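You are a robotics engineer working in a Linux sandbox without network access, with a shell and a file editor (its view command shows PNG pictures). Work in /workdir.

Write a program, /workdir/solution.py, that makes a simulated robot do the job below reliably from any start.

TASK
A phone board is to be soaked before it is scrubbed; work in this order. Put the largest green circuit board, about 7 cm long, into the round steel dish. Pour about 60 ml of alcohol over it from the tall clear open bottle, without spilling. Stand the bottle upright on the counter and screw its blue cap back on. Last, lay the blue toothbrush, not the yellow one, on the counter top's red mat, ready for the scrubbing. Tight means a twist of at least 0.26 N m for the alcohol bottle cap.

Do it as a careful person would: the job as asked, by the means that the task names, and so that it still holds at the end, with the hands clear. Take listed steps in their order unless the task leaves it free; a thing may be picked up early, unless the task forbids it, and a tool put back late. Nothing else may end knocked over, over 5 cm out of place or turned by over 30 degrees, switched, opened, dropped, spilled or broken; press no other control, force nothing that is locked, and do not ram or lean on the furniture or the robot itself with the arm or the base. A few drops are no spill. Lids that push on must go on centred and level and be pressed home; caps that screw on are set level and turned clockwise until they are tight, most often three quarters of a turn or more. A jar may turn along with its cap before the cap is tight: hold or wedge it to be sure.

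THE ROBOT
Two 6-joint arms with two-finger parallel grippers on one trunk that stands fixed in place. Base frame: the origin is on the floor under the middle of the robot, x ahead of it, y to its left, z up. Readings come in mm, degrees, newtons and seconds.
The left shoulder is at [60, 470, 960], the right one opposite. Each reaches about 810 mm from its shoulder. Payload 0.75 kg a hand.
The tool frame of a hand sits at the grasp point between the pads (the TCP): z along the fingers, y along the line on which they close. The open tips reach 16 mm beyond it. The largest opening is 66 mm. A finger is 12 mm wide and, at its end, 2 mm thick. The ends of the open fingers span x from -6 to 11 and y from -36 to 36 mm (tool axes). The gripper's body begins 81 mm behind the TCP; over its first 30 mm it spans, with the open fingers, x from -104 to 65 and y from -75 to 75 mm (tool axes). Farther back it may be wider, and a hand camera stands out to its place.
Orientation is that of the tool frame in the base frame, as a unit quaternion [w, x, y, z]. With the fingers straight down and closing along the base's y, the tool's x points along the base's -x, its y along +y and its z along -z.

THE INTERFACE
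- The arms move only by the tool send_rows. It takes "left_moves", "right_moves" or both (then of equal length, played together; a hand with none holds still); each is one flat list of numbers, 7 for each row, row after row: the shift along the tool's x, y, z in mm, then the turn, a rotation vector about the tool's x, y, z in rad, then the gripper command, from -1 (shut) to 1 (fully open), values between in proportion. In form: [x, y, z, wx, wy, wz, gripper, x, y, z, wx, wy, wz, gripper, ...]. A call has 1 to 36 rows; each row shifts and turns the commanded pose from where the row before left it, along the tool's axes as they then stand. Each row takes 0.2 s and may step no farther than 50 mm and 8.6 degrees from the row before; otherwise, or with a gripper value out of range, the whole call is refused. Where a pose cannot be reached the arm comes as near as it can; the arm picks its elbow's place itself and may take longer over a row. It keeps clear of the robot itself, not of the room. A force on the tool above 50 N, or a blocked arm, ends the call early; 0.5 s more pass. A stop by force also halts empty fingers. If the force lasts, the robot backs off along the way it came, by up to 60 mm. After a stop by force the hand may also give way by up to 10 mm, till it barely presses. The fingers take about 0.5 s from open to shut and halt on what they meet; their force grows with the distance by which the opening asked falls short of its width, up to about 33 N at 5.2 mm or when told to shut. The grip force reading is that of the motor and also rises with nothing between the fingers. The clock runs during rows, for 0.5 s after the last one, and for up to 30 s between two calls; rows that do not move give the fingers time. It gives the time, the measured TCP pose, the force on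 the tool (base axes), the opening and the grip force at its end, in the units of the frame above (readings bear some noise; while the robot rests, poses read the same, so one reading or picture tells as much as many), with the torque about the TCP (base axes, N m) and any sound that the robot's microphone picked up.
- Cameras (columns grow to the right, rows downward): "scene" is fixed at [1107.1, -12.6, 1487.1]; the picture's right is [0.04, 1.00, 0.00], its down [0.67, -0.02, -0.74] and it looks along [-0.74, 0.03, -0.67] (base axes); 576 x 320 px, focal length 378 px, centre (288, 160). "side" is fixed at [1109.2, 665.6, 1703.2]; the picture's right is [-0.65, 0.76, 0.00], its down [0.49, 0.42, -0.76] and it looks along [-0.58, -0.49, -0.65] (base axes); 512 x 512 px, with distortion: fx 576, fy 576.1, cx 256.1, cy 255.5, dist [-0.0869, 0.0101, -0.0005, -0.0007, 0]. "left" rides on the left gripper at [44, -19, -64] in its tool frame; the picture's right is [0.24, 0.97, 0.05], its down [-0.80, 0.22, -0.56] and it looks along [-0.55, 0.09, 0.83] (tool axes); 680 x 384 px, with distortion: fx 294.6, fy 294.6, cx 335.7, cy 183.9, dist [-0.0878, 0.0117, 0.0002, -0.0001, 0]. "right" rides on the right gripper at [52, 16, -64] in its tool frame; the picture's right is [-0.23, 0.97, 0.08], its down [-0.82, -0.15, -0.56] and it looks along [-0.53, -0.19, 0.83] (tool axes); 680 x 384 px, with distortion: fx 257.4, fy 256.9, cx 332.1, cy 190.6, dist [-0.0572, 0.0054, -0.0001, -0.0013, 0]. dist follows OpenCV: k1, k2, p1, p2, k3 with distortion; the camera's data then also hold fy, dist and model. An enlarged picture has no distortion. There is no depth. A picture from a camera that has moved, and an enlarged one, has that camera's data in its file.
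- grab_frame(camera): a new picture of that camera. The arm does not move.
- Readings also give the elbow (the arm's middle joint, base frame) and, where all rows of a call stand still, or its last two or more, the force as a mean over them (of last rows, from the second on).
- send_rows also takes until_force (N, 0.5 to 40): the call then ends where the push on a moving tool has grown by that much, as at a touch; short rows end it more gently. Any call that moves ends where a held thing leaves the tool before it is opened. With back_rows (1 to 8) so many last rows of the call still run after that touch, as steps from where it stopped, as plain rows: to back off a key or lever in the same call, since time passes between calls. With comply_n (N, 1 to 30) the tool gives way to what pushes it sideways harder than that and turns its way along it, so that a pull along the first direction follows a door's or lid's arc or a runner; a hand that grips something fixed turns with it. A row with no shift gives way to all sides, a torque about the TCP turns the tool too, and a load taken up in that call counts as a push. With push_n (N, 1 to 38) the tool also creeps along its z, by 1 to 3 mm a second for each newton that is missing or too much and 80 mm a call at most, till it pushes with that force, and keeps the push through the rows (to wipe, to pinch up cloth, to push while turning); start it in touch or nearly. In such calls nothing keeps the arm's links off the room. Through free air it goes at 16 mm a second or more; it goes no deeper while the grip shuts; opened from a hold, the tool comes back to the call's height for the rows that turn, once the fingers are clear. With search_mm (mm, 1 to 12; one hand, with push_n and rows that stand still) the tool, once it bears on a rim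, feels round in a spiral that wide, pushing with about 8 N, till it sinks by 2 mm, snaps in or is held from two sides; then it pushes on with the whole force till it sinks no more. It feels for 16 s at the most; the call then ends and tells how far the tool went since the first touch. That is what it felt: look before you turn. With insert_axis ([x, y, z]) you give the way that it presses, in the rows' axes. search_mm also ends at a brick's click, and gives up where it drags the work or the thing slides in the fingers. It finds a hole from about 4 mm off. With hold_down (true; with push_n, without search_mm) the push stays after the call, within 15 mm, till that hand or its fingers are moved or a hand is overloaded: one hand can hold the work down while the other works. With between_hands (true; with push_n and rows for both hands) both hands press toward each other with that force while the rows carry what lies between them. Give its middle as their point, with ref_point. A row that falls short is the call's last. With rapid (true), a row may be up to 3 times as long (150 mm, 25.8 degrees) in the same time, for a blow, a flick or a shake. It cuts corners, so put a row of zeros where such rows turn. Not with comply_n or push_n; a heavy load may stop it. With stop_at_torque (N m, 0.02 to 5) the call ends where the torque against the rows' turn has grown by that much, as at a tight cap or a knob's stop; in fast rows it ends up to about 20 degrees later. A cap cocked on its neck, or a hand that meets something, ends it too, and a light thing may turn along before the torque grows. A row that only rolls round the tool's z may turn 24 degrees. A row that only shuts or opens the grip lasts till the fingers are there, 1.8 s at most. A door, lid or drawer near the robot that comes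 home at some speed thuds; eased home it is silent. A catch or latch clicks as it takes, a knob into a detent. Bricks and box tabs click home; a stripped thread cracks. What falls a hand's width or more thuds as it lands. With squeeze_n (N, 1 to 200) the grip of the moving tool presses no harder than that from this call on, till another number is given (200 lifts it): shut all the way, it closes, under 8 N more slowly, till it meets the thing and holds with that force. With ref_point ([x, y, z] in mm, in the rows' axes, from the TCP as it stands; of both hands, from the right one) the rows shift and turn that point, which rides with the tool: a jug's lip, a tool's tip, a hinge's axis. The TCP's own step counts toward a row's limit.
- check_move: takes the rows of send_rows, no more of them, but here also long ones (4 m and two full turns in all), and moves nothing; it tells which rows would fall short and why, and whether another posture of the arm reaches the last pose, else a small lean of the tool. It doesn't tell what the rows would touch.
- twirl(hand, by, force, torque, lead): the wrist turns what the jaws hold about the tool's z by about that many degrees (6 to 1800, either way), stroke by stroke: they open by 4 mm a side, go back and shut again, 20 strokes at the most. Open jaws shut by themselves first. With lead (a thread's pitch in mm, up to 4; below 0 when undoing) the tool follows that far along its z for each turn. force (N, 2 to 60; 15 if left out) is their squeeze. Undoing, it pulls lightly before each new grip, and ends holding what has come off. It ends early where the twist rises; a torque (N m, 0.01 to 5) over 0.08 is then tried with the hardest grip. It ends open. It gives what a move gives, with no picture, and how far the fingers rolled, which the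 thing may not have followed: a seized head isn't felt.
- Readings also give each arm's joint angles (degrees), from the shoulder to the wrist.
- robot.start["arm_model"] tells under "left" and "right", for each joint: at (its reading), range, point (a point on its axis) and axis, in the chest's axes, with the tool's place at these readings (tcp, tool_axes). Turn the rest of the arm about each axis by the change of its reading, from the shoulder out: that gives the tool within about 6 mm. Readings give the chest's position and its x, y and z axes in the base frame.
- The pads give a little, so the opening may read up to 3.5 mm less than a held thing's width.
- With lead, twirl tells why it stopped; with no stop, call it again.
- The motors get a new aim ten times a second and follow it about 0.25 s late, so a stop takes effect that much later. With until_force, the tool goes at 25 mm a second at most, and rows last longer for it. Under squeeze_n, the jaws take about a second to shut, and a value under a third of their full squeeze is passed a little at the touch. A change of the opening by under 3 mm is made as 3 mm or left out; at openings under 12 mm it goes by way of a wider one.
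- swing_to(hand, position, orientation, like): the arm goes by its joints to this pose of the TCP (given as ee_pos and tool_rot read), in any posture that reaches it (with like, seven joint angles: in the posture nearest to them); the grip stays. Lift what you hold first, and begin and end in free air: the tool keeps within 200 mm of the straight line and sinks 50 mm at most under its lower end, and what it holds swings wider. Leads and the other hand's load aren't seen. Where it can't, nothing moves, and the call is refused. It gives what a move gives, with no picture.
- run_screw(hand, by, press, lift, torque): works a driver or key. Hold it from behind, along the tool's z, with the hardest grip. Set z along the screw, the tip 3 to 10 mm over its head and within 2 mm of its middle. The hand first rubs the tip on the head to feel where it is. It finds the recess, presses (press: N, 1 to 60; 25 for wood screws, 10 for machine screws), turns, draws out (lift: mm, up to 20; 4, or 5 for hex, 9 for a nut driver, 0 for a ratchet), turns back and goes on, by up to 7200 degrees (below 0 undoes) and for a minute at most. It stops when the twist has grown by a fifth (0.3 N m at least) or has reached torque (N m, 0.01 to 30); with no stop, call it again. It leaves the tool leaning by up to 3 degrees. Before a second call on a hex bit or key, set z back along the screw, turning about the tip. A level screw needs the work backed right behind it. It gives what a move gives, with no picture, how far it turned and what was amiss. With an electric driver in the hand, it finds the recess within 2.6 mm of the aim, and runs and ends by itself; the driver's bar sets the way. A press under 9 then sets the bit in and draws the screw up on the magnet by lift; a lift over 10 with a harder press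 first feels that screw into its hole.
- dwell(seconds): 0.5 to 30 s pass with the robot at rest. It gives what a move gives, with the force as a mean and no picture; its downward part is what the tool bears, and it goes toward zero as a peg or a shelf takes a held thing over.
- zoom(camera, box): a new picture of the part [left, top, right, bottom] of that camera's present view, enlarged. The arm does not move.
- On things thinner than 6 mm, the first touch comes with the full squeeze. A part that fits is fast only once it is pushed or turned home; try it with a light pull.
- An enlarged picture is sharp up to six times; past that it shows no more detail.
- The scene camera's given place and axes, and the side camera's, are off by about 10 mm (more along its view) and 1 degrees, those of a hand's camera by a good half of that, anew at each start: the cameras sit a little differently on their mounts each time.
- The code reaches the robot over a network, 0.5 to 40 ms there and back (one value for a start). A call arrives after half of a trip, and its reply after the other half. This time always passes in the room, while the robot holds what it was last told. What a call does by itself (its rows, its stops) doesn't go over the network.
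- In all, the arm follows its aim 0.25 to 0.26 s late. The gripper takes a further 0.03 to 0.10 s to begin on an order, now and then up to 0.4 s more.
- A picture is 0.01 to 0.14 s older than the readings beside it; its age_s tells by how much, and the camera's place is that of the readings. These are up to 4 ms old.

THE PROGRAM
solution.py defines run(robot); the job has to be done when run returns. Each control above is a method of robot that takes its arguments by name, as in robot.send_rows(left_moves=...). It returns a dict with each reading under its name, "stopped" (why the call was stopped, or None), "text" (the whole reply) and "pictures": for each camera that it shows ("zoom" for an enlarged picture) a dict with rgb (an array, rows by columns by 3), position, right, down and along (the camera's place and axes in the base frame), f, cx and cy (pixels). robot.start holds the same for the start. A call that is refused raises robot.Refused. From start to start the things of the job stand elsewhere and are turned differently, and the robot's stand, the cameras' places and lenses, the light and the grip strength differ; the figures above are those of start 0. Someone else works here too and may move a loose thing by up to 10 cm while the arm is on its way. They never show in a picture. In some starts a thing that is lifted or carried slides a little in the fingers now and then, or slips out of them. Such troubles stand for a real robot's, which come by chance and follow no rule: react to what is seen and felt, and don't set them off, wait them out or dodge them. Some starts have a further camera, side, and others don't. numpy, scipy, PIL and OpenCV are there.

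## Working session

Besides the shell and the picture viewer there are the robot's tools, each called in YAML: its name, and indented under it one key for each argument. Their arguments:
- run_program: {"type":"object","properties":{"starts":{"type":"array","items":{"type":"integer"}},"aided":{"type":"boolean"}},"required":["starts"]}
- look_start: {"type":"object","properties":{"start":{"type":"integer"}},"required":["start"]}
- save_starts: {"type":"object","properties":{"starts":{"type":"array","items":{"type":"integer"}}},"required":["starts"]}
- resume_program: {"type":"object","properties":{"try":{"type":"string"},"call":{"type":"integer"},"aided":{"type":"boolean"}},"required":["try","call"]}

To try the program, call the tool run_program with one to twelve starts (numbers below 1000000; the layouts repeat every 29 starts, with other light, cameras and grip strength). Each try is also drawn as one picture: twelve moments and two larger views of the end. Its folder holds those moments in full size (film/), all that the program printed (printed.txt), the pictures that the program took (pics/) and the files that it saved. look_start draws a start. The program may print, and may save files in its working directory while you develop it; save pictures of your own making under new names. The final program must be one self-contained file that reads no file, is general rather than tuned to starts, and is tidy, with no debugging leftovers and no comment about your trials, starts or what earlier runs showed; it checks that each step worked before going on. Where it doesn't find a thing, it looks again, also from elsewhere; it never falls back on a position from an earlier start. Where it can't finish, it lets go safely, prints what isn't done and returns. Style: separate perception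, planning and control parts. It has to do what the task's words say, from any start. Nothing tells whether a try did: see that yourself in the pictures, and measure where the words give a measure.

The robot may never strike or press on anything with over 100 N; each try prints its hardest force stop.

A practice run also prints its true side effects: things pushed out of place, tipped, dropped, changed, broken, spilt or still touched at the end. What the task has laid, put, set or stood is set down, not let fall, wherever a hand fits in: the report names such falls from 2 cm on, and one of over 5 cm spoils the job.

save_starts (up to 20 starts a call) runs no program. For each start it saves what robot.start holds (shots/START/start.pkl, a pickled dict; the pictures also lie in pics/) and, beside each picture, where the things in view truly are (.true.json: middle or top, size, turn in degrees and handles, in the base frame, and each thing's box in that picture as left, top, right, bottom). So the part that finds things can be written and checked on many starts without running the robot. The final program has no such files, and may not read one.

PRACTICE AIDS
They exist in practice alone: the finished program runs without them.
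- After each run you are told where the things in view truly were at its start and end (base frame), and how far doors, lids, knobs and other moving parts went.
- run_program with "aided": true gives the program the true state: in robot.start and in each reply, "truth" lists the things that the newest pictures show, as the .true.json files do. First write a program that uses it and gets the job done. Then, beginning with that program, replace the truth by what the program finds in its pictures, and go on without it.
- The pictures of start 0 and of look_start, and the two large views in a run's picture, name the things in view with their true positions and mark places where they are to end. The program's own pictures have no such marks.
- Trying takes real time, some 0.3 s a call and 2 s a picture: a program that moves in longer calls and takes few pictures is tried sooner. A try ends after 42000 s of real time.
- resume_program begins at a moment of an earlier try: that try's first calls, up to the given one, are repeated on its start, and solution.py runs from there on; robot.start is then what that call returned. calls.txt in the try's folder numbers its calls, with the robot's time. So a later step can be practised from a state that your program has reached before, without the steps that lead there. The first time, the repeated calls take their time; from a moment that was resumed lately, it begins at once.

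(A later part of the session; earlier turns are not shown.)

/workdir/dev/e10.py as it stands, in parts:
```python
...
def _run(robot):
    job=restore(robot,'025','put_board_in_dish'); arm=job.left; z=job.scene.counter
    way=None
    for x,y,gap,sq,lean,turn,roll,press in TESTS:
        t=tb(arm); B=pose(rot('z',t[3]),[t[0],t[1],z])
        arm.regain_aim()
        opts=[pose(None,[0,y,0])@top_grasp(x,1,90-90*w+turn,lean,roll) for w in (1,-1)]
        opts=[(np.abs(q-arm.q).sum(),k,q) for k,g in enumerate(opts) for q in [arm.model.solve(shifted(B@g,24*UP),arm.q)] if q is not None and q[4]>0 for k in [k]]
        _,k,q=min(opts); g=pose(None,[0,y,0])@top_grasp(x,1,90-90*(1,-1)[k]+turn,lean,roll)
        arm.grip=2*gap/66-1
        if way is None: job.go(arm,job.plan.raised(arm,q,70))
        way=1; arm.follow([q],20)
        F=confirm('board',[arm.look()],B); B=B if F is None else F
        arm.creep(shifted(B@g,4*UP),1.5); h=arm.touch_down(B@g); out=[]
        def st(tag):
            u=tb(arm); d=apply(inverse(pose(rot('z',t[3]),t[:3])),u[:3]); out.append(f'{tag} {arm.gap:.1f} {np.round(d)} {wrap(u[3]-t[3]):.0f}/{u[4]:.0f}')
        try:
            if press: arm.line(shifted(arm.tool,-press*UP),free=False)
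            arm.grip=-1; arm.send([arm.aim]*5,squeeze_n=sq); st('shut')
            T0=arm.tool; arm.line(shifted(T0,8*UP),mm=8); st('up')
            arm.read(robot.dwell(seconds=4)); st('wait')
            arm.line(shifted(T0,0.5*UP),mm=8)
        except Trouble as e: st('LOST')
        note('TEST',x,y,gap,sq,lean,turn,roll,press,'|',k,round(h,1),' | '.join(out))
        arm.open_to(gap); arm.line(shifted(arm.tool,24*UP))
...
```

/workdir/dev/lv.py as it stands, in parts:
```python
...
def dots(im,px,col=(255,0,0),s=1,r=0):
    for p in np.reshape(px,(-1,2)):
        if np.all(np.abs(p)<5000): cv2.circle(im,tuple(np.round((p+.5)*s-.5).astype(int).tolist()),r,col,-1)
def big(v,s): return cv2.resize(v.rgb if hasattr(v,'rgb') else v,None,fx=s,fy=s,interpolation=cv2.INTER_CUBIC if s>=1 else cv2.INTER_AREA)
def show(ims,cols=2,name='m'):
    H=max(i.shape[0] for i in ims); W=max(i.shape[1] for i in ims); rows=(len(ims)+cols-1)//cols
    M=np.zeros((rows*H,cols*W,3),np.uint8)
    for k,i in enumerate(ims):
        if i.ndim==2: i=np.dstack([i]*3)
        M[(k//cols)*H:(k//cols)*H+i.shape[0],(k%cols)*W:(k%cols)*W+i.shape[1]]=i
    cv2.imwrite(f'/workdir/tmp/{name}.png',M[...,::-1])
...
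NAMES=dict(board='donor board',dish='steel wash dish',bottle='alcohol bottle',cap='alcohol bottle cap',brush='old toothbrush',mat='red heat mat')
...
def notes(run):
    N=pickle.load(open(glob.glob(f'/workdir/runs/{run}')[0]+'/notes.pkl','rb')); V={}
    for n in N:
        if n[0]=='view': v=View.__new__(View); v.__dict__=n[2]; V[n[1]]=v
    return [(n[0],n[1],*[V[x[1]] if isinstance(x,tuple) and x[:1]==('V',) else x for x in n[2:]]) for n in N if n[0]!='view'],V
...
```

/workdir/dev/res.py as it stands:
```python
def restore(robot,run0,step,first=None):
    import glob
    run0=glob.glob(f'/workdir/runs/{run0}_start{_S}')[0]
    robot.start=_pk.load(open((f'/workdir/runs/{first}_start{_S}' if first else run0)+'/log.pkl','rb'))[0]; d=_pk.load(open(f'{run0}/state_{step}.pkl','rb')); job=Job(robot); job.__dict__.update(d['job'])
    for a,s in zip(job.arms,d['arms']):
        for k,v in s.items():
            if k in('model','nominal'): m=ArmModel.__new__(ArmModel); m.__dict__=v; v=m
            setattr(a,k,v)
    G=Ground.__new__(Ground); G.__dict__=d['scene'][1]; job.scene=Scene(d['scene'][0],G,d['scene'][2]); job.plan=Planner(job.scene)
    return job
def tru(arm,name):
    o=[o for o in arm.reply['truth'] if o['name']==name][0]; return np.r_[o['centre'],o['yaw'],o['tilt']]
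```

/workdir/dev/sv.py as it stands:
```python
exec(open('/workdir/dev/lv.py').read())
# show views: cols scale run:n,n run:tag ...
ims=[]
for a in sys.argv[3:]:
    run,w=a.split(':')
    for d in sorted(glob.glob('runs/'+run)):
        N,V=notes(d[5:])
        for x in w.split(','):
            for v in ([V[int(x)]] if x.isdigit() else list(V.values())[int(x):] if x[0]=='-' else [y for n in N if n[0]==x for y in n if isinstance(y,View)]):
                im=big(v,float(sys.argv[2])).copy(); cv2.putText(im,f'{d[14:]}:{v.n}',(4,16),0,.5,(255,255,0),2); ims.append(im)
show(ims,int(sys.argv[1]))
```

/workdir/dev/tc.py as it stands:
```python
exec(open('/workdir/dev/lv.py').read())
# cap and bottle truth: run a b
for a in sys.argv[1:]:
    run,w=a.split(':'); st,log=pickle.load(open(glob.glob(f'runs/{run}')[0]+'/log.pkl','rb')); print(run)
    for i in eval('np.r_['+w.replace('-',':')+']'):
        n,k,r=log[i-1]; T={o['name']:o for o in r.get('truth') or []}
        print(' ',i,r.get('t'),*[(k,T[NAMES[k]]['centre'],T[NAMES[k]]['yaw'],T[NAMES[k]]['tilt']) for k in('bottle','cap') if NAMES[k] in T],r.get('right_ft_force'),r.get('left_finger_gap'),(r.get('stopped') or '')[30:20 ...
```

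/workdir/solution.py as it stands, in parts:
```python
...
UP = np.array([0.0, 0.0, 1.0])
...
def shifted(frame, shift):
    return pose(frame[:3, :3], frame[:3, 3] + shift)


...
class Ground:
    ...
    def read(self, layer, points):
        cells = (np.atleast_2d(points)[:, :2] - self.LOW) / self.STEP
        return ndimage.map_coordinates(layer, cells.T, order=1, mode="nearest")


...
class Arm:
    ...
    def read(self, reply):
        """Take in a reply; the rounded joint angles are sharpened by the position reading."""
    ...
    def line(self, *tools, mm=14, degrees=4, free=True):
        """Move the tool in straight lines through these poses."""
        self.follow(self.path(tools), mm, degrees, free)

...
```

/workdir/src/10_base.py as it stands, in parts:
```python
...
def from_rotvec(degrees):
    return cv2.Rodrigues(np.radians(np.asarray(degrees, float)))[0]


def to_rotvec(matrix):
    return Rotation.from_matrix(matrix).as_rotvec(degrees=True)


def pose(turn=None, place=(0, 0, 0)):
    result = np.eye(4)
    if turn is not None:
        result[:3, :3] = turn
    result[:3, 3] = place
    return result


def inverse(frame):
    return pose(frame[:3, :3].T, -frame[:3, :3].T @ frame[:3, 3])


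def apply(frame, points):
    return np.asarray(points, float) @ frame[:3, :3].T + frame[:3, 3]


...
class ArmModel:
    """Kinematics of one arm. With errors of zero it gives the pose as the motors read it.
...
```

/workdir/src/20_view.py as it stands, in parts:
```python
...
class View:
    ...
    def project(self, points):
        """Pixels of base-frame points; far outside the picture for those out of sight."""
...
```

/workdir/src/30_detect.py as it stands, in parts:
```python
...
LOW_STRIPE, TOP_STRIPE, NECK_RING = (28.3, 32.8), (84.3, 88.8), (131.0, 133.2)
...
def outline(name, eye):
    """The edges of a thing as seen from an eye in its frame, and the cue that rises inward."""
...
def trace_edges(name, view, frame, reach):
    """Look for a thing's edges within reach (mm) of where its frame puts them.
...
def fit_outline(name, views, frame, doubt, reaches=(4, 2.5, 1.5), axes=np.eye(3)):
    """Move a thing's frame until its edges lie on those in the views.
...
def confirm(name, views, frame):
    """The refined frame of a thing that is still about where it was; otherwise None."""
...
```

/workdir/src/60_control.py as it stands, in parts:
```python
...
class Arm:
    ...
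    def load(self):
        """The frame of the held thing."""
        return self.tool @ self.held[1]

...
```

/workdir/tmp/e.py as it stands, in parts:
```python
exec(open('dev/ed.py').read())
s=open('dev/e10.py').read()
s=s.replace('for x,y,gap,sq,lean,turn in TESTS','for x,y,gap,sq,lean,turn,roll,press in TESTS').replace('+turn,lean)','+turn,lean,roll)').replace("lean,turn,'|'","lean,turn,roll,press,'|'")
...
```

resume_program:
  try: "029_start10"
  call: 183
  aided: true

```text
start 10: the program ran to its end; ended at 492 s after 87 calls; force stops 0; side effects: alcohol bottle is still touched; alcohol bottle/cap is still touched; picture: runs/031_start10/film.png
truly, at the start (base frame, mm): donor board middle [366.0, 285.0, 787.0], turned 117.0 degrees; steel wash dish middle [340.0, 104.0, 806.0], turned 68.0 degrees; alcohol bottle middle [502.0, -96.0, 859.0], turned 49.0 degrees; repair counter top [638.0, 172.0, 785.0], turned 93.0 degrees; old toothbrush middle [445.0, -249.0, 792.0], turned -100.0 degrees; red heat mat top [600.0, -74.0, 787.0], turned 93.0 degrees; alcohol bottle cap middle [369.0, -146.0, 793.0], turned 136.0 degrees; black glue tube middle [560.0, 120.0, 792.0], turned -87.0 degrees; black glue cap middle [557.0, 165.0, 798.0], turned -87.0 degrees; clear glue tube middle [595.0, 122.0, 792.0], turned -87.0 degrees; clear glue cap middle [592.0, 167.0, 798.0], turned -87.0 degrees; cross screwdriver middle [641.0, 78.0, 840.0], turned 93.0 degrees; hex screwdriver middle [637.0, 150.0, 840.0], turned 93.0 degrees; star screwdriver middle [642.0, 104.0, 840.0], turned 93.0 degrees; tripoint screwdriver middle [641.0, 126.0, 840.0], turned 93.0 degrees; dispenser dish middle [639.0, -301.0, 883.0], slid to -0.0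 (shut 0.0, open 5.0)
truly, at the end (base frame, mm): steel wash dish middle [343.0, 103.0, 806.0], turned 67.0 degrees; alcohol bottle middle [385.0, -22.0, 860.0], turned 63.0 degrees; old toothbrush middle [445.0, -249.0, 792.0], turned -100.0 degrees; red heat mat top [600.0, -74.0, 787.0], turned 93.0 degrees; alcohol bottle cap middle [386.0, -21.0, 932.0], turned -43.0 degrees; black glue tube middle [560.0, 120.0, 792.0], turned -87.0 degrees; black glue cap middle [557.0, 165.0, 798.0], turned -87.0 degrees; clear glue tube middle [595.0, 122.0, 792.0], turned -87.0 degrees; cross screwdriver middle [641.0, 78.0, 840.0], turned 93.0 degrees; toothbrush middle [662.0, -71.0, 794.0], turned 94.0 degrees; clear glue cap middle [592.0, 167.0, 798.0], turned -87.0 degrees; star screwdriver middle [642.0, 104.0, 840.0], turned 93.0 degrees; screwdriver block middle [640.0, 114.0, 806.0], turned 93.0 degrees; tripoint screwdriver middle [641.0, 126.0, 840.0], turned 93.0 degrees; hex screwdriver middle [637.0, 150.0, 840.0], turned 93.0 degrees; flat screwdriver middle [710.0, -70.0, 791.0], turned 92.0 degrees
truly, parts that move: dispenser dish slides from 0 (shut) to 5 (open) mm: -0 at the start, -0 to -0 on the way, -0 at the end
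```

```bash
cd /workdir; grep -E "TEST|Error|line|step| cap " runs/031_start10/notes.txt | cut -c1-250
```

```text
9 348.9 TEST (0, 0, 0) [ 2.9 -0.6  1.8] [-1.3 -0.3  0.5] [ 0. -2. 80. 19.  1.] [-2.8 -0.2 -3.8] [ 1.  1. 76.  2.  1.] [-0.7 -0.3 -4.5] 5.00 [ 0.  0. 75.  2.  1.]
17 363.8 TEST (1.5, 0, 0) [ 6.6 -1.2 -0.2] [-0.6  0.1  1.7] [-1. -2. 81. 19.  1.] [-1.   0.7 -3.1] [ 2.  0. 77.  2.  1.] [ 0.6 -0.3 -7. ] 2.10 [ 0.  0. 72.  1.  1.]
25 378.7 TEST (-1.5, 0, 0) [ 2.9 -0.6 -0.3] [-3.5  0.7  0.5] [ 0. -1. 80. 17.  0.] [-4.1  1.4 -3.4] [ 2.  1. 77.  1.  1.] [-2.1  0.5 -6.9] 4.30 [ 1.  0. 73.  1.  1.]
37 399.7 TEST (0, 2, 0) [ 3.9 -0.5  0.3] [-0.5 -0.8 -1.2] [-1. -1. 79. 17.  1.] [-3.2  0.8 -3.8] [ 2.  1. 76.  1.  1.] [-1.5  0.  -6.9] 4.00 [ 1.  1. 73.  1.  1.]
45 414.5 TEST (0, -1.2, 0) [ 4.1 -1.5  1.2] [-1.5 -0.2 -0.4] [ 0. -1. 79. 16.  1.] [-3.2  0.7 -3.7] [ 2.  1. 76.  1.  1.] [-1.2  0.4 -6.8] 3.70 [ 1.  1. 73.  1.  1.]
53 429.4 TEST (0, 0, 1.5) [4.6 0.3 1.4] [-1.9 -0.2  3.2] [-1. -1. 83. 16.  1.] [-2.3 -0.2 -3. ] [ 1.  1. 77.  1.  1.] [-0.4 -0.2 -4.1] 4.70 [ 0.  0. 75.  1.  1.]
61 444.1 TEST (0, 0, -1.5) [ 3.2 -0.1  0.6] [-2.3  0.6 -0.6] [ 0. -1. 79. 17.  1.] [-2.4  0.6 -6.9] [ 1.  0. 73.  1.  1.] [-1.8  0.7 -6.6] 4.60 [ 1.  1. 72.  1.  1.]
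69 458.9 TEST (1, -1, 1) [ 4.6 -1.4  1.5] [-1.1 -0.5  3.3] [ 0. -1. 82. 17.  1.] [-2.9  0.  -2.5] [ 2.  2. 76.  1.  1.] [ 0.1 -0.1 -6.4] 3.40 [ 1.  1. 72.  1.  1.]
79 476.9 TEST (1, 1.5, -1) [ 4.7 -0.5  0.5] [-1.6 -0.2 -2.6] [ 0.  0. 77. 16.  2.] [-1.9  1.1 -4.8] [ 2.  1. 75.  2.  2.] [-0.2 -0.2 -6.8] 4.00 [ 1.  1. 73.  1.  1.]
87 491.8 TEST (0, 0, 0) [3.1 0.4 1.7] [-1.7  0.5  0.7] [ 1. -1. 80. 17.  2.] [-3.   1.2 -3.7] [ 3.  2. 76.  1.  2.] [-1.2  0.4 -6.3] 4.30 [ 1.  1. 72.  2.  2.]
```

```bash
cd /workdir && export OMP_NUM_THREADS=1 && for s in 6 7 9 10 13 25; do grep -h -E " top |true tilt|wall|POURED" runs/025_start$s/notes.txt | cut -d' ' -f3- | cut -c1-75 | tr '\n' ';'; echo; done; cat dev/l1.py; python dev/sv.py 4 0.5 025_start6:level; python - <<'EOF'
s=open('dev/e10.py').read()
s=s[:s.index('TESTS=[')]+'TESTS=[(x,7,17,12,0,0,0,0) for x in (-33.5,-32,-31,-35,-36.5,-38)]+[(-33.5,7,17,12,l,0,0,0) for l in (12,-20)]\n'
s=s.replace("arm.read(robot.dwell(seconds=4)); st('wait')","arm.line(shifted(T0,[15,30,25]),shifted(T0,8*UP),mm=24); st('wait')").replace("if way is None: job.go","if way is None or np.abs(q-arm.q).max()>30: job.go")
open('dev/e10.py','w').write(s)
EOF
cat src/*.py dev/hook.py dev/res.py dev/e10.py > solution.py
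```

```text
wall 0.94 86.20 156.40 1.52 1.24 ;top 89.69 89.72 ;true tilt 90 [822.0, 897.0] [415.0, -8.0, 859.0] [415.1  -6.5 858.7];wall 0.94 86.00 91.87 1.35 1.16 ;POURED 156.40 96.14 91.87 89.72 8.00 [] ;
wall 0.94 86.00 142.61 1.08 0.90 ;top 91.21 91.21 ;true tilt 90 [821.0, 885.0] [374.0, 262.0, 853.0] [379.6 262.2 852.9];wall 0.94 85.80 86.45 0.92 0.67 ;POURED 142.61 82.43 86.45 91.21 8.00 [] ;
wall 0.91 85.60 127.83 1.51 1.15 ;top 92.91 92.98 ;true tilt 93 [815.0, 899.0] [358.0, 141.0, 857.0] [352.  141.7 859.5];wall 0.90 85.80 65.76 1.57 1.37 ;POURED 127.83 67.27 65.76 92.98 8.00 [] ;
wall 0.40 82.60 135.22 0.52 0.15 ;wall 0.39 87.80 132.76 1.15 0.60 ;wall 0.70 86.60 157.39 1.64 1.25 ;top 89.59 89.14 ;true tilt 88 [817.0, 904.0] [413.0, 55.0, 861.0] [406.3  40.7 858.3];wall 0.73 86.00 114.04 0.47 0.22 ;wall 0.37 84.40 97.78 0.52 0.19 ;wall 0.43 82.80 79.56 0.45 0.19 ;POURED 157.39 101.54 None 89.14 8.00 [] ;
wall 0.91 85.80 155.42 1.00 0.61 ;top 89.79 89.82 ;true tilt 88 [818.0, 899.0] [312.0, -14.0, 858.0] [314.1 -13.3 856.3];wall 0.89 86.00 103.69 0.96 0.51 ;POURED 155.42 95.14 103.69 89.82 8.00 [] ;top 90.15 90.10 ;true tilt 89 [818.0, 898.0] [312.0, -14.0, 858.0] [314.2 -13.2 856.2];wall 0.90 86.00 95.32 0.96 0.47 ;POURED 103.69 95.58 95.32 90.10 16.50 [] ;
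wall 0.89 85.60 136.20 1.51 1.07 ;top 91.93 91.85 ;true tilt 91 [802.0, 879.0] [507.0, -8.0, 841.0] [502.3  -5.6 839.5];wall 0.89 85.40 82.51 1.29 0.88 ;POURED 136.20 76.74 82.51 91.85 8.00 [] ;top 91.91 92.12 ;true tilt 91 [804.0, 881.0] [508.0, -7.0, 843.0] [503.5  -4.7 841.2];wall 0.89 85.20 77.09 1.14 0.82 ;POURED 82.51 74.93 77.09 92.12 14.00 [] ;
exec(open('/workdir/dev/lv.py').read())
ims=[]
def note(tag,*a):
    if tag!='wall': return
    print(name,np.array(a[:-1]),end=' '); logs,ins,fall,tint,sc=a[-1]()
    im=np.clip(np.exp(logs-np.median(logs[200:300],axis=(0,1)))*120,0,255); im[~ins]*=.4
    g=lambda x:np.dstack([np.clip(128+128*x,0,255)*ins]*3)
    parts=[im]+([g(fall/.2),g(tint/.04)] if FULL else [])+[np.zeros((len(sc),40,3))]
    for r,s in enumerate(sc): parts[-1][r,:int(max(s,0)*25)]=255
    im=np.hstack(parts).astype(np.uint8); im[sc.argmax(),90:110]=(255,0,0); im=im[::-1].copy(); cv2.putText(im,f'{name} {a[2]:.1f}',(2,374),0,.45,(255,255,0)); ims.append(im)
FULL=int(sys.argv[1])
for a in sys.argv[2:]:
    for d in sorted(glob.glob('runs/'+a)):
        if d.endswith('007_start22'): L=[(k,v,v.d['B']) for k,v in enumerate(loadviews(d[5:])) if v.name=='level'][::2]
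        else: L=[(n[2].n,n[2],n[3]) for n in notes(d[5:])[0] if n[0]=='level']
        for k,v,B in L: name=f'{d[14:]}:{k}'; print(volume_seen(v,B,0,250))
show(ims,3 if FULL else 8)
```

View /workdir/tmp/m.png

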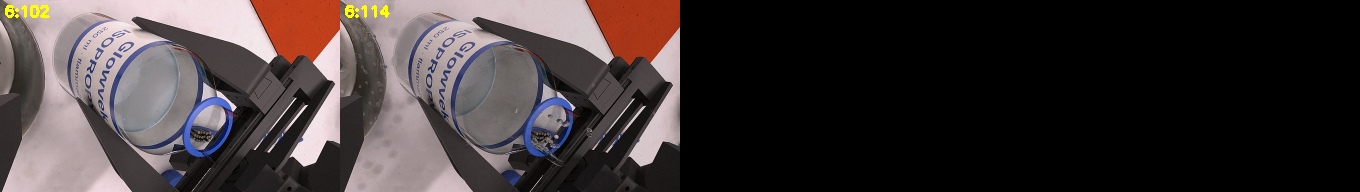

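resume_program:
  try: "025_start8"
  call: 52
  aided: true

```text
start 8: the program ran to its end; ended at 290 s after 147 calls; force stops 0; side effects: none; picture: runs/032_start8/film.png
truly, at the start (base frame, mm): donor board middle [410.0, 356.0, 779.0], turned -93.0 degrees; steel wash dish middle [403.0, 128.0, 798.0], turned 18.0 degrees; alcohol bottle middle [496.0, -17.0, 851.0], turned 29.0 degrees; repair counter top [702.0, 158.0, 777.0], turned 92.0 degrees; old toothbrush middle [509.0, -216.0, 784.0], turned 80.0 degrees; red heat mat top [645.0, -88.0, 779.0], turned 96.0 degrees; alcohol bottle cap middle [439.0, -161.0, 785.0], turned 32.0 degrees; dispenser dish middle [689.0, -321.0, 875.0], slid to -0.0 (shut 0.0, open 5.0); black glue tube middle [622.0, 108.0, 784.0], turned -88.0 degrees; black glue cap middle [621.0, 153.0, 790.0], turned -88.0 degrees; toothbrush middle [706.0, -83.0, 786.0], turned 97.0 degrees
truly, at the end (base frame, mm): donor board middle [445.0, 352.0, 779.0], turned -100.0 degrees; steel wash dish middle [403.0, 128.0, 798.0], turned 18.0 degrees; alcohol bottle middle [496.0, -17.0, 851.0], turned 29.0 degrees; repair counter top [702.0, 158.0, 777.0], turned 92.0 degrees; old toothbrush middle [509.0, -216.0, 784.0], turned 80.0 degrees; red heat mat top [645.0, -88.0, 779.0], turned 96.0 degrees; cell charger plug middle [650.0, 414.0, 810.0], turned 92.0 degrees; screen warmer plug middle [652.0, 325.0, 810.0], turned 92.0 degrees; UV lamp plug middle [647.0, 502.0, 810.0], turned 92.0 degrees; cell charger cord middle [724.0, 428.0, 798.0]; black glue cap middle [621.0, 153.0, 790.0], turned -88.0 degrees; clear glue cap middle [656.0, 154.0, 790.0], turned -88.0 degrees; screen warmer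 cord middle [736.0, 272.0, 792.0]; black glue tube middle [622.0, 108.0, 784.0], turned -88.0 degrees; clear glue tube middle [657.0, 109.0, 784.0], turned -88.0 degrees; hex screwdriver middle [700.0, 132.0, 832.0], turned 92.0 degrees
truly, parts that move: dispenser dish slides from 0 (shut) to 5 (open) mm: -0 at the start, -0 to -0 on the way, -0 at the end
```

```bash
cd /workdir; grep -E "TEST|Error|line|step| cap " runs/032_start8/notes.txt | cut -c1-250
```

```text
17 115.7 TEST -33.50 7 17 12 0 0 0 0 | 0 1.40 shut 0.0 [ 0. 11.  0.] -1/0 | up 0.0 [ 0. 11.  0.] -1/0 | wait 0.0 [ 0. 11.  0.] -1/0
32 135.3 TEST -32 7 17 12 0 0 0 0 | 0 0.80 shut 7.9 [-0.  3.  0.] -2/0 | LOST 0.0 [-0.  2.  0.] -2/0
52 161.2 TEST -31 7 17 12 0 0 0 0 | 0 -0.90 shut 7.9 [1. 2. 0.] 0/0 | up 7.9 [1. 3. 9.] 0/0 | wait 7.9 [-0.  2.  8.] 0/0
70 185.5 TEST -35 7 17 12 0 0 0 0 | 0 1.80 shut 0.0 [0. 9. 0.] 0/0 | up 0.0 [0. 9. 0.] 0/0 | wait 0.0 [0. 9. 0.] 0/0
89 211.0 TEST -36.50 7 17 12 0 0 0 0 | 0 -0.50 shut 7.9 [1. 3. 0.] -4/0 | up 7.9 [ 0.  5. 10.] -4/0 | wait 7.9 [1. 4. 9.] -4/0
108 236.0 TEST -38 7 17 12 0 0 0 0 | 0 -0.80 shut 7.9 [0. 0. 0.] -3/0 | up 7.9 [-0.  2.  9.] -3/0 | wait 7.9 [0. 0. 8.] -3/0
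126 260.3 TEST -33.50 7 17 12 12 0 0 0 | 0 0.90 shut 0.0 [-0.  6.  3.] 1/6 | up 0.0 [-0.  6.  0.] 1/0 | wait 0.0 [-0.  6.  0.] 1/0
145 286.6 TEST -33.50 7 17 12 -20 0 0 0 | 0 0.50 shut 0.0 [-2.  5.  0.] -1/0 | up 0.0 [-2.  5.  0.] -1/0 | wait 0.0 [-2.  5.  0.] -1/0
```

```bash
cd /workdir && export OMP_NUM_THREADS=1; grep -E "confirm|touch 2" runs/032_start8/notes.txt | cut -c1-120; sed -n '/step pour/,/step stand/p' runs/025_start10/notes.txt | grep -E "hold|fingers|level|confirm" | cut -c1-120;  python dev/tc.py 025_start10:96-104 | cut -c1-70; python dev/sv.py 3 0.7 032_start8:$(grep confirm runs/032_start8/notes.txt | head -1 | cut -d' ' -f1) 025_start10:$(sed -n '/step pour/,/step stand/p' runs/025_start10/notes.txt | grep -E "fingers" | head -2 | cut -d' ' -f1 | paste -sd,)
```

```text
4 96.8 confirm board 0.06 1.00 [-3.3  5.4  0. ] 0.82
9 104.8 touch 2 [ 1.9 -0.6  1.4] 13.50
22 120.9 confirm board 0.17 0.96 [-2.5  5.1  0. ] 0.63
27 128.8 touch 2 [ 1.  -0.   0.8] 11.90
38 141.2 confirm board 0.20 0.97 [-2.4  5.8  0. ] 0.42
43 149.2 touch 2 [ 0.3  0.  -0.7] 8.90
57 166.5 confirm board 0.04 0.96 [-2.7  5.4  0. ] 1.41
62 174.4 touch 2 [ 1.  -0.5  1.8] 11.70
75 190.7 confirm board 0.04 0.95 [-2.8  5.6  0. ] 0.35
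80 198.6 touch 2 [ 0.2 -0.1 -0.4] 6.70
94 216.0 confirm board 0.02 0.73 [-1.3 14.9  0. ] 0.24
99 224.0 touch 2 [-1.4  0.2 -0.7] 9.20
113 241.4 confirm board 0.19 0.94 [-2.4  6.2  0. ] 0.76
118 249.4 touch 2 [1.6 0.3 0.9] 12.40
132 267.8 confirm board -0.01 0.67 [-1.3 13.5  0. ] 1.58
137 275.8 touch 2 [0.5 0.6 0.5] 10.50
86 164.1 confirm bottle inf 0.78 [8.9 2.  4.9] 0.00
88 165.9 confirm bottle inf 0.65 [-1.1 -0.3  1.6] 0.00
92 172.7 hold bottle 50.70 [73.8 -0.7  8.4]
93 172.7 fingers bottle 0.57 [ 6.3 -1.4 -8. ] [-0.   2.3  0.4]
95 177.4 fingers bottle 0.51 [10.   2.1 -6.8] [0.  6.7 0. ]
97 181.4 level V97 [402.8  21.7 788. ]
99 183.4 level V99 [402.8  21.7 788. ]
101 189.9 level V101 [402.8  21.7 788. ]
103 193.1 fingers bottle 0.55 [ 7.1  3.3 -3.8] [-0.   1.5  1.8]
104 193.1 confirm dish inf 1.00 [-0.6  0.7  0. ] 0.00
106 196.9 fingers bottle 0.53 [ 0.1 -0.2 -1.7] [0.  1.5 0.1]
107 196.9 confirm dish inf 1.00 [ 2.6 -1.3  0. ] 0.00
112 213.1 fingers bottle 0.57 [-0.1 -0.1 -0.3] [0.  0.  0.1]
113 213.1 level V113 [409.5  35.4 796.3]
115 219.3 level V115 [409.5  35.4 796.3]
117 221.7 level V117 [409.5  35.4 796.3]
025_start10
  96 181.4 ('bottle', [409.0, 38.0, 860.0], 96.0, 5) ('cap', [369.0, -
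  97 None ('bottle', [409.0, 38.0, 860.0], 96.0, 5) ('cap', [369.0, -1
  98 183.4 ('bottle', [409.0, 38.0, 860.0], 96.0, 5) ('cap', [369.0, -
  99 None ('bottle', [409.0, 38.0, 860.0], 96.0, 5) ('cap', [369.0, -1
  100 189.9 ('bottle', [409.0, 38.0, 860.0], 96.0, 5) ('cap', [369.0, 
  101 None ('bottle', [409.0, 38.0, 860.0], 96.0, 5) ('cap', [369.0, -
  102 193.1 ('bottle', [411.0, 45.0, 875.0], 95.0, 30) ('cap', [369.0,
  103 None ('bottle', [411.0, 45.0, 875.0], 95.0, 30) ('cap', [369.0, 
```

View /workdir/tmp/m.png

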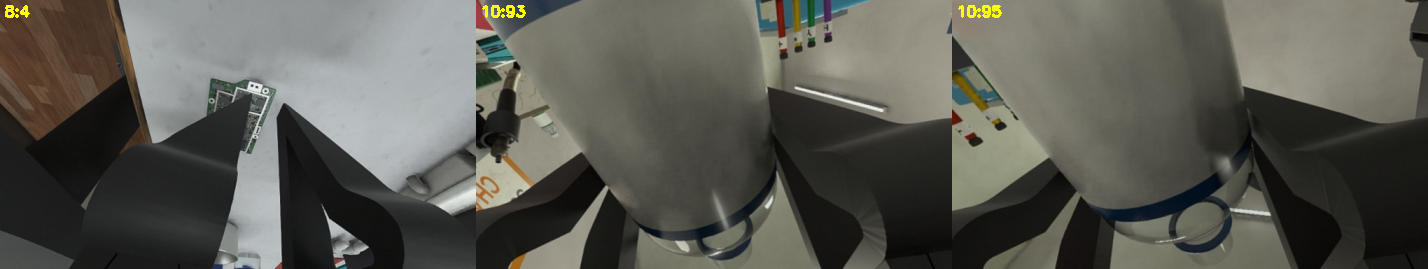

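```bash
cd /workdir && export OMP_NUM_THREADS=1; cat > tmp/b.py <<'EOF'
exec(open('/workdir/dev/lv.py').read())
for s in (6,7,8,9,10,11,12,13,25):
    st,log=pickle.load(open(f'runs/025_start{s}/log.pkl','rb')); T={o['name']:o for o in st['truth']}; S=pickle.load(open(f'runs/025_start{s}/state_put_board_in_dish.pkl','rb'))
    N=[l.split() for l in open(f'runs/025_start{s}/notes.txt')][1:7]
    print(s,T['alcohol bottle']['size'],T['steel wash dish']['size'],round(S['scene'][0]-T['repair counter']['top'][2],1),*[np.round(S['scene'][2][k][:2,3]-T[NAMES[k]]['centre'][:2],1) for k in('board','dish','bottle','cap','brush')],[' '.join(n[-3:]).split(']')[0].split()[-1] for n in N])
N,V=notes('025_start10'); S=pickle.load(open(f'runs/025_start10/state_pour_alcohol.pkl','rb')); B=S['scene'][2]['bottle']; ims=[]
for n in (86,88,93):
    v=V[n]; im=big(v,1.3).copy(); F=confirm('bottle',[v],B)
    for f,c in ((B,(255,0,0)),(F,(0,255,0))):
        if f is not None: dots(im,v.project(apply(f,outline('bottle',apply(inverse(f),v.eye))[1][:,0])),c,1.3,1)
    ims.append(im)
show(ims,2)
EOF
python tmp/b.py
```

```text
6 [58.0, 58.0, 148.0] [100.0, 98.0, 42.0] -1.3 [0. 3.] [1.4 0.6] [1.  0.6] [ 1.2 -0.5] [ 2. -2.] ['785.', '784.5', '785.', '783.8', '784.9', '785.']
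7 [58.0, 58.0, 148.0] [100.0, 98.0, 42.0] -0.7 [2. 2.] [3.2 1.2] [3.6 0.9] [3.3 1.4] [ 4.7 -0.2] ['779.', '778.6', '779.3', '777.6', '778.', '779.']
8 [58.0, 58.0, 148.0] [100.0, 98.0, 42.0] 0.7 [-2.  4.] [-0.2  2.7] [0.8 4.4] [3.  3.3] [3.3 3.9] ['778.5', '777.2', '778.2', '778.1', '777.3', '778.5']
9 [58.0, 58.0, 148.0] [100.0, 98.0, 42.0] 2.9 [ 5. -3.] [-5.7  0.7] [-6.1  0.5] [-5.4 -1. ] [-5.   0.9] ['787.', '783.8', '785.3', '783.8', '784.', '787.']
10 [58.0, 58.0, 148.0] [100.0, 98.0, 42.0] -4.8 [ 2. -3.] [ 0.6 -1. ] [-0.8 -2.9] [-2.4 -1.4] [-2.9 -3. ] ['778.5', '781.5', '780.3', '779.5', '780.2', '778.5']
11 [58.0, 58.0, 148.0] [100.0, 98.0, 42.0] -0.9 [-1. -2.] [-4.8 -1.2] [-5.3 -1.3] [-7.1 -1.1] [-6.3 -5. ] ['778.5', '779.', '779.3', '779.4', '778.7', '778.5']
12 [58.0, 58.0, 148.0] [100.0, 98.0, 42.0] -5.6 [1. 1.] [-0.1  3. ] [1.4 4.1] [-0.2  2.2] [2.8 1.9] ['780.5', '783.2', '782.5', '782.4', '781.3', '780.5']
13 [58.0, 58.0, 148.0] [100.0, 98.0, 42.0] -1.4 [ 3. -1.] [ 1.2 -0.8] [ 1.9 -0.1] [ 2.1 -0.7] [ 2.3 -1.9] ['784.5', '784.4', '785.2', '784.5', '784.7', '784.5']
25 [58.0, 58.0, 148.0] [100.0, 98.0, 42.0] -2.8 [-1.  1.] [-4.6  1.8] [-2.2  0.7] [-3.   1.2] [-2.3  1.9] ['767.5', '768.2', '768.3', '765.5', '766.2', '767.5']
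```

View /workdir/tmp/m.png

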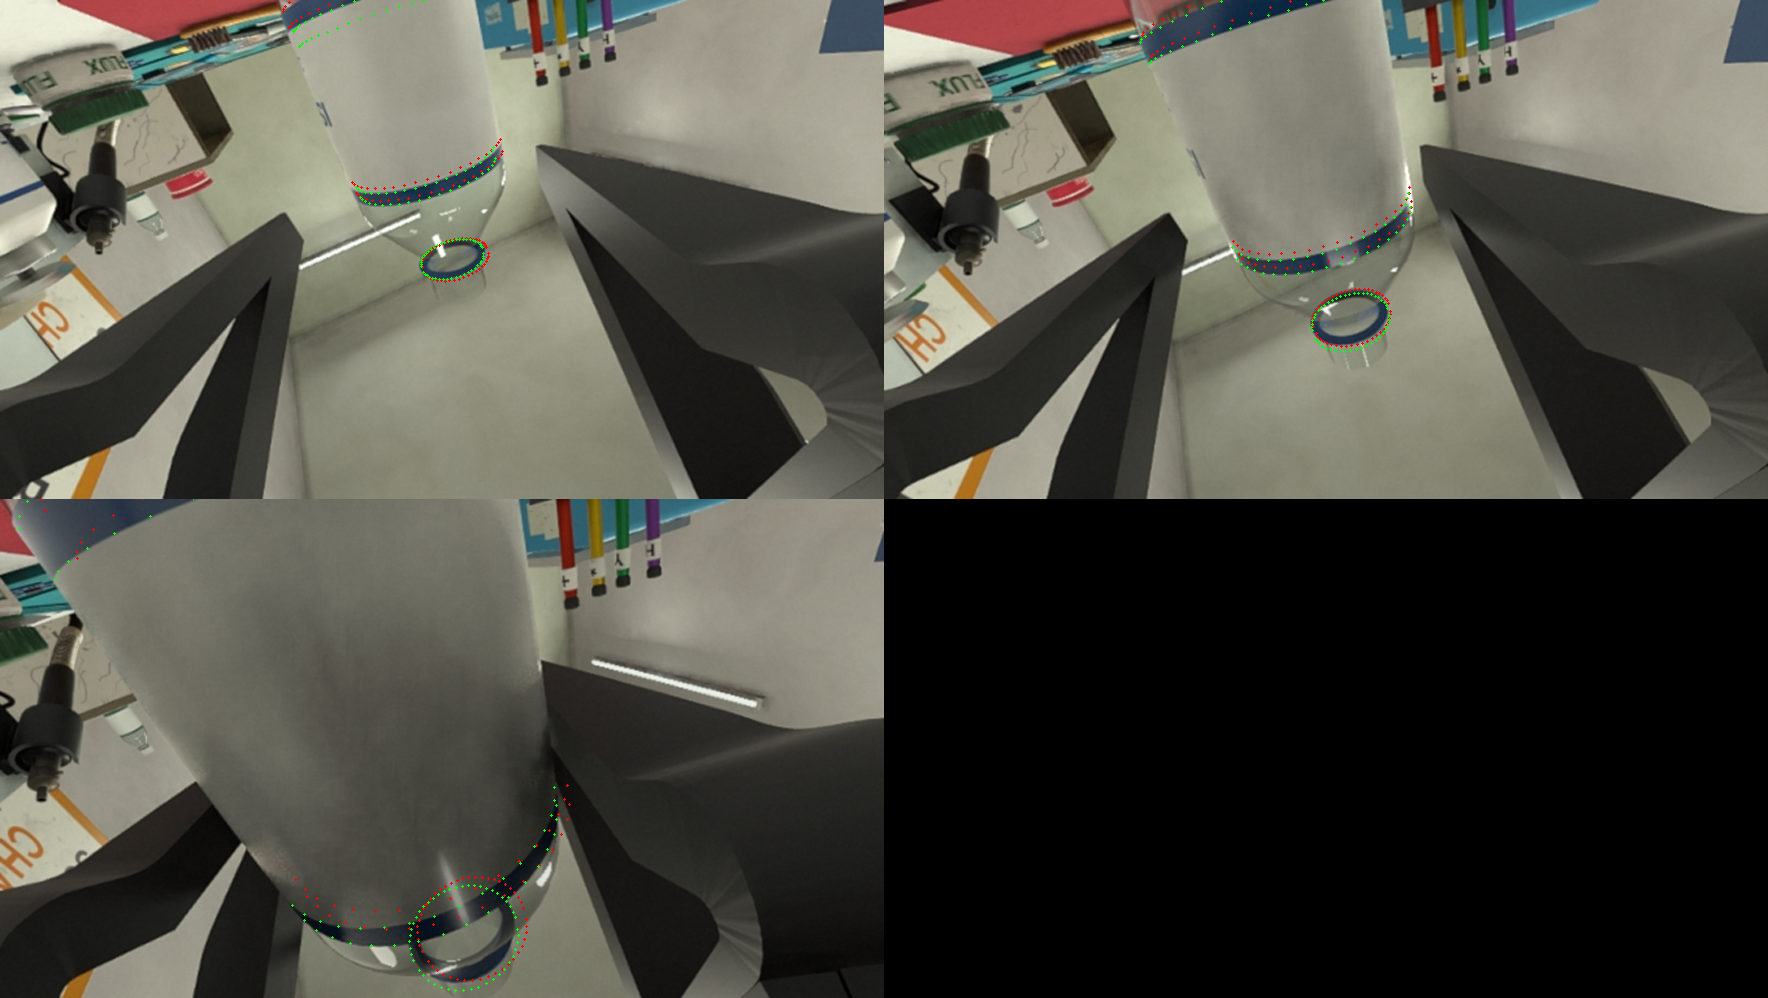

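```bash
cd /workdir && export OMP_NUM_THREADS=1; cat > tmp/b.py <<'EOF'
exec(open('/workdir/dev/lv.py').read())
def mk(x): m=ArmModel.__new__(ArmModel); m.__dict__=x; return m
sets=[]
for run in ('023_start2','023_start21','025_start6','025_start7','025_start9','025_start10','025_start13','025_start25'):
    N,V=notes(run); S=pickle.load(open(f'runs/{run}/state_pour_alcohol.pkl','rb')); B=S['scene'][2]['bottle']
    ns=[n[1] for n in N if n[0]=='confirm' and n[2]=='bottle'][:2]; views=[V[n] for n in ns]
    F,s=fit_outline('bottle',views,B,[3,3,2,.3,.3,0],(5,3,1.5,1.5))
    sv=list(V.values())[:24]
    tr=[trace_edges('bottle',v,F,2) for v in views]; sets.append((run,views,F,tr,B))
zs=np.array([*LOW_STRIPE,*TOP_STRIPE,*NECK_RING])
def res(p):
    out=[]
    for k,(run,views,F,tr,B) in enumerate(sets):
        d=p[7+5*k:12+5*k]; G=F@pose(from_rotvec([*d[3:],0]),d[:3]); out.append(d[3:]/.3)
        for v,(P,px,nr,_) in zip(views,tr):
            c=np.abs(P[:,2:]-zs).argmin(1); P=P.copy(); P[:,2]+=p[c]; P[c>3,:2]*=1+p[6]/15
            out.append(((v.project(apply(G,P))-px)*nr).sum(1)/.7)
    return np.concatenate(out+[[10*(p[2]+p[3])]])
f=least_squares(res,np.zeros(7+5*len(sets)),loss='cauchy'); print(zs+f.x[:6],15+f.x[6],np.median(np.abs(f.fun)))
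for k,s in enumerate(sets): print(s[0],(s[2]-s[4])[:3,3],(s[2]-s[4])[:3,3]+f.x[7+5*k:10+5*k],f.x[10+5*k:12+5*k])
EOF
python tmp/b.py
```

```text
[ 29.19  33.39  84.49  88.61 129.39 130.96] 14.387031399660602 0.4053296531063645
023_start2 [ 0.42 -0.    1.4 ] [ 0.31 -0.2   1.24] [ 1.03 -0.29]
023_start21 [ 0.66 -0.9   2.05] [ 0.29 -1.12  1.83] [1.07 0.05]
025_start6 [-0.28 -1.19  2.11] [-0.32 -1.36  1.76] [ 1.08 -0.43]
025_start7 [ 1.2  -0.64  2.18] [ 1.07 -0.44  1.97] [-1.18 -0.32]
025_start9 [-0.21 -0.56  1.51] [-0.33 -0.58  1.33] [ 0.1  -1.21]
025_start10 [-3.05 -1.28  0.72] [-2.69 -1.12  0.56] [ 0.4  -1.06]
025_start13 [-0.52  0.26  1.6 ] [-0.53  0.27  1.46] [ 1.09 -0.46]
025_start25 [-1.2  -0.41  2.26] [-1.3  -0.85  1.97] [ 0.86 -0.63]
```

```bash
cd /workdir && export OMP_NUM_THREADS=1; cat > tmp/b.py <<'EOF'
exec(open('/workdir/dev/lv.py').read())
sets=[]
for run in ('023_start2','023_start21','025_start6','025_start7','025_start9','025_start10','025_start13','025_start25'):
    N,V=notes(run); S=pickle.load(open(f'runs/{run}/state_pour_alcohol.pkl','rb')); B=S['scene'][2]['bottle']
    ns=[n[1] for n in N if n[0]=='confirm' and n[2]=='bottle'][:2]; views=[V[n] for n in ns]
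    F,s=fit_outline('bottle',views,B,[3,3,2,.3,.3,0],(5,3,1.5,1.5))
    sets.append((run,views,F,[trace_edges('bottle',v,F,2) for v in views],B,.03))
    n=[n for n in N if n[0]=='level'][0]; F,s=fit_outline('bottle',[n[2]],n[3],[3,3,3,2,2,0],(7,4,2,1.5))
    if s>.8: sets.append((run+'L',[n[2]],F,[trace_edges('bottle',n[2],F,2)],n[3],.15))
zs=np.array([*LOW_STRIPE,*TOP_STRIPE,*NECK_RING])
def res(p):
    out=[]
    for k,(run,views,F,tr,B,dt) in enumerate(sets):
        d=p[8+5*k:13+5*k]; G=shifted(F,d[:3])@pose(from_rotvec([*d[3:],0])); out+=[to_rotvec(G[:3,:3]@B[:3,:3].T)[:2]/dt,[(G-B)[2,3]/.5]]
        for v,(P,px,nr,_) in zip(views,tr):
            c=np.abs(P[:,2:]-zs).argmin(1); P=P.copy(); P[:,2]+=p[c]; P[c>3,:2]*=1+p[6]/15; P[c<4,:2]*=1+p[7]/29
            r=((v.project(apply(G,P))-px)*nr).sum(1)/(.3+v.focal[0]/700); out.append(np.sign(r)*np.sqrt(np.log1p(r*r)))
    return np.concatenate(out)
f=least_squares(res,np.zeros(8+5*len(sets))); print(zs+f.x[:6],15+f.x[6],29+f.x[7],np.median(np.abs(f.fun)))
for k,s in enumerate(sets): print(s[0],(s[2]-s[4])[:3,3],(s[2]-s[4])[:3,3]+f.x[8+5*k:11+5*k])
ims=[]
for k in (2,3):
    run,views,F,tr,B,_=sets[k]; v=views[-1]; c=v.project(apply(F,[0,0,132])); s=9 if k==2 else 4; M=np.array([[s,0,400-s*c[0]],[0,s,300-s*c[1]]]); im=cv2.warpAffine(v.rgb,M,(800,600),flags=cv2.INTER_CUBIC)
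    dots(im,tr[-1][1]*s+M[:,2],(0,255,0),1,2); dots(im,v.project(apply(F,tr[-1][0]))*s+M[:,2],(255,0,0),1,2); ims.append(im)
show(ims,2)
EOF
python tmp/b.py
```

```text
[ 30.89  35.08  86.43  90.52 130.85 132.58] 14.39512786399031 28.765886287138 0.462585403494962
023_start2 [ 0.42 -0.    1.4 ] [ 0.59 -0.01 -0.47]
023_start2L [ 1.36 -1.3  -3.56] [-1.13  0.68 -0.3 ]
023_start21 [ 0.66 -0.9   2.05] [ 0.4  -1.05  0.11]
023_start21L [ 0.54  0.11 -2.37] [0.32 3.02 1.04]
025_start6 [-0.28 -1.19  2.11] [ 0.18 -0.32  0.23]
025_start6L [ 0.54 -1.05 -2.59] [-0.35  1.99  0.35]
025_start7 [ 1.2  -0.64  2.18] [ 1.   -0.99  0.32]
025_start7L [-0.82  2.01 -3.44] [-0.93 -1.33  0.16]
025_start9 [-0.21 -0.56  1.51] [-0.47 -0.28 -0.41]
025_start9L [-0.64 -1.26 -3.47] [-0.21  1.94 -0.14]
025_start10 [-3.05 -1.28  0.72] [-0.89 -1.29 -0.94]
025_start13 [-0.52  0.26  1.6 ] [-0.3   1.15 -0.19]
025_start13L [ 2.57 -3.42 -5.06] [ 0.27 -0.15 -0.13]
025_start25 [-1.2  -0.41  2.26] [-0.91 -0.75  0.31]
025_start25L [ 3.4   0.   -3.52] [0.77 1.56 0.06]
```

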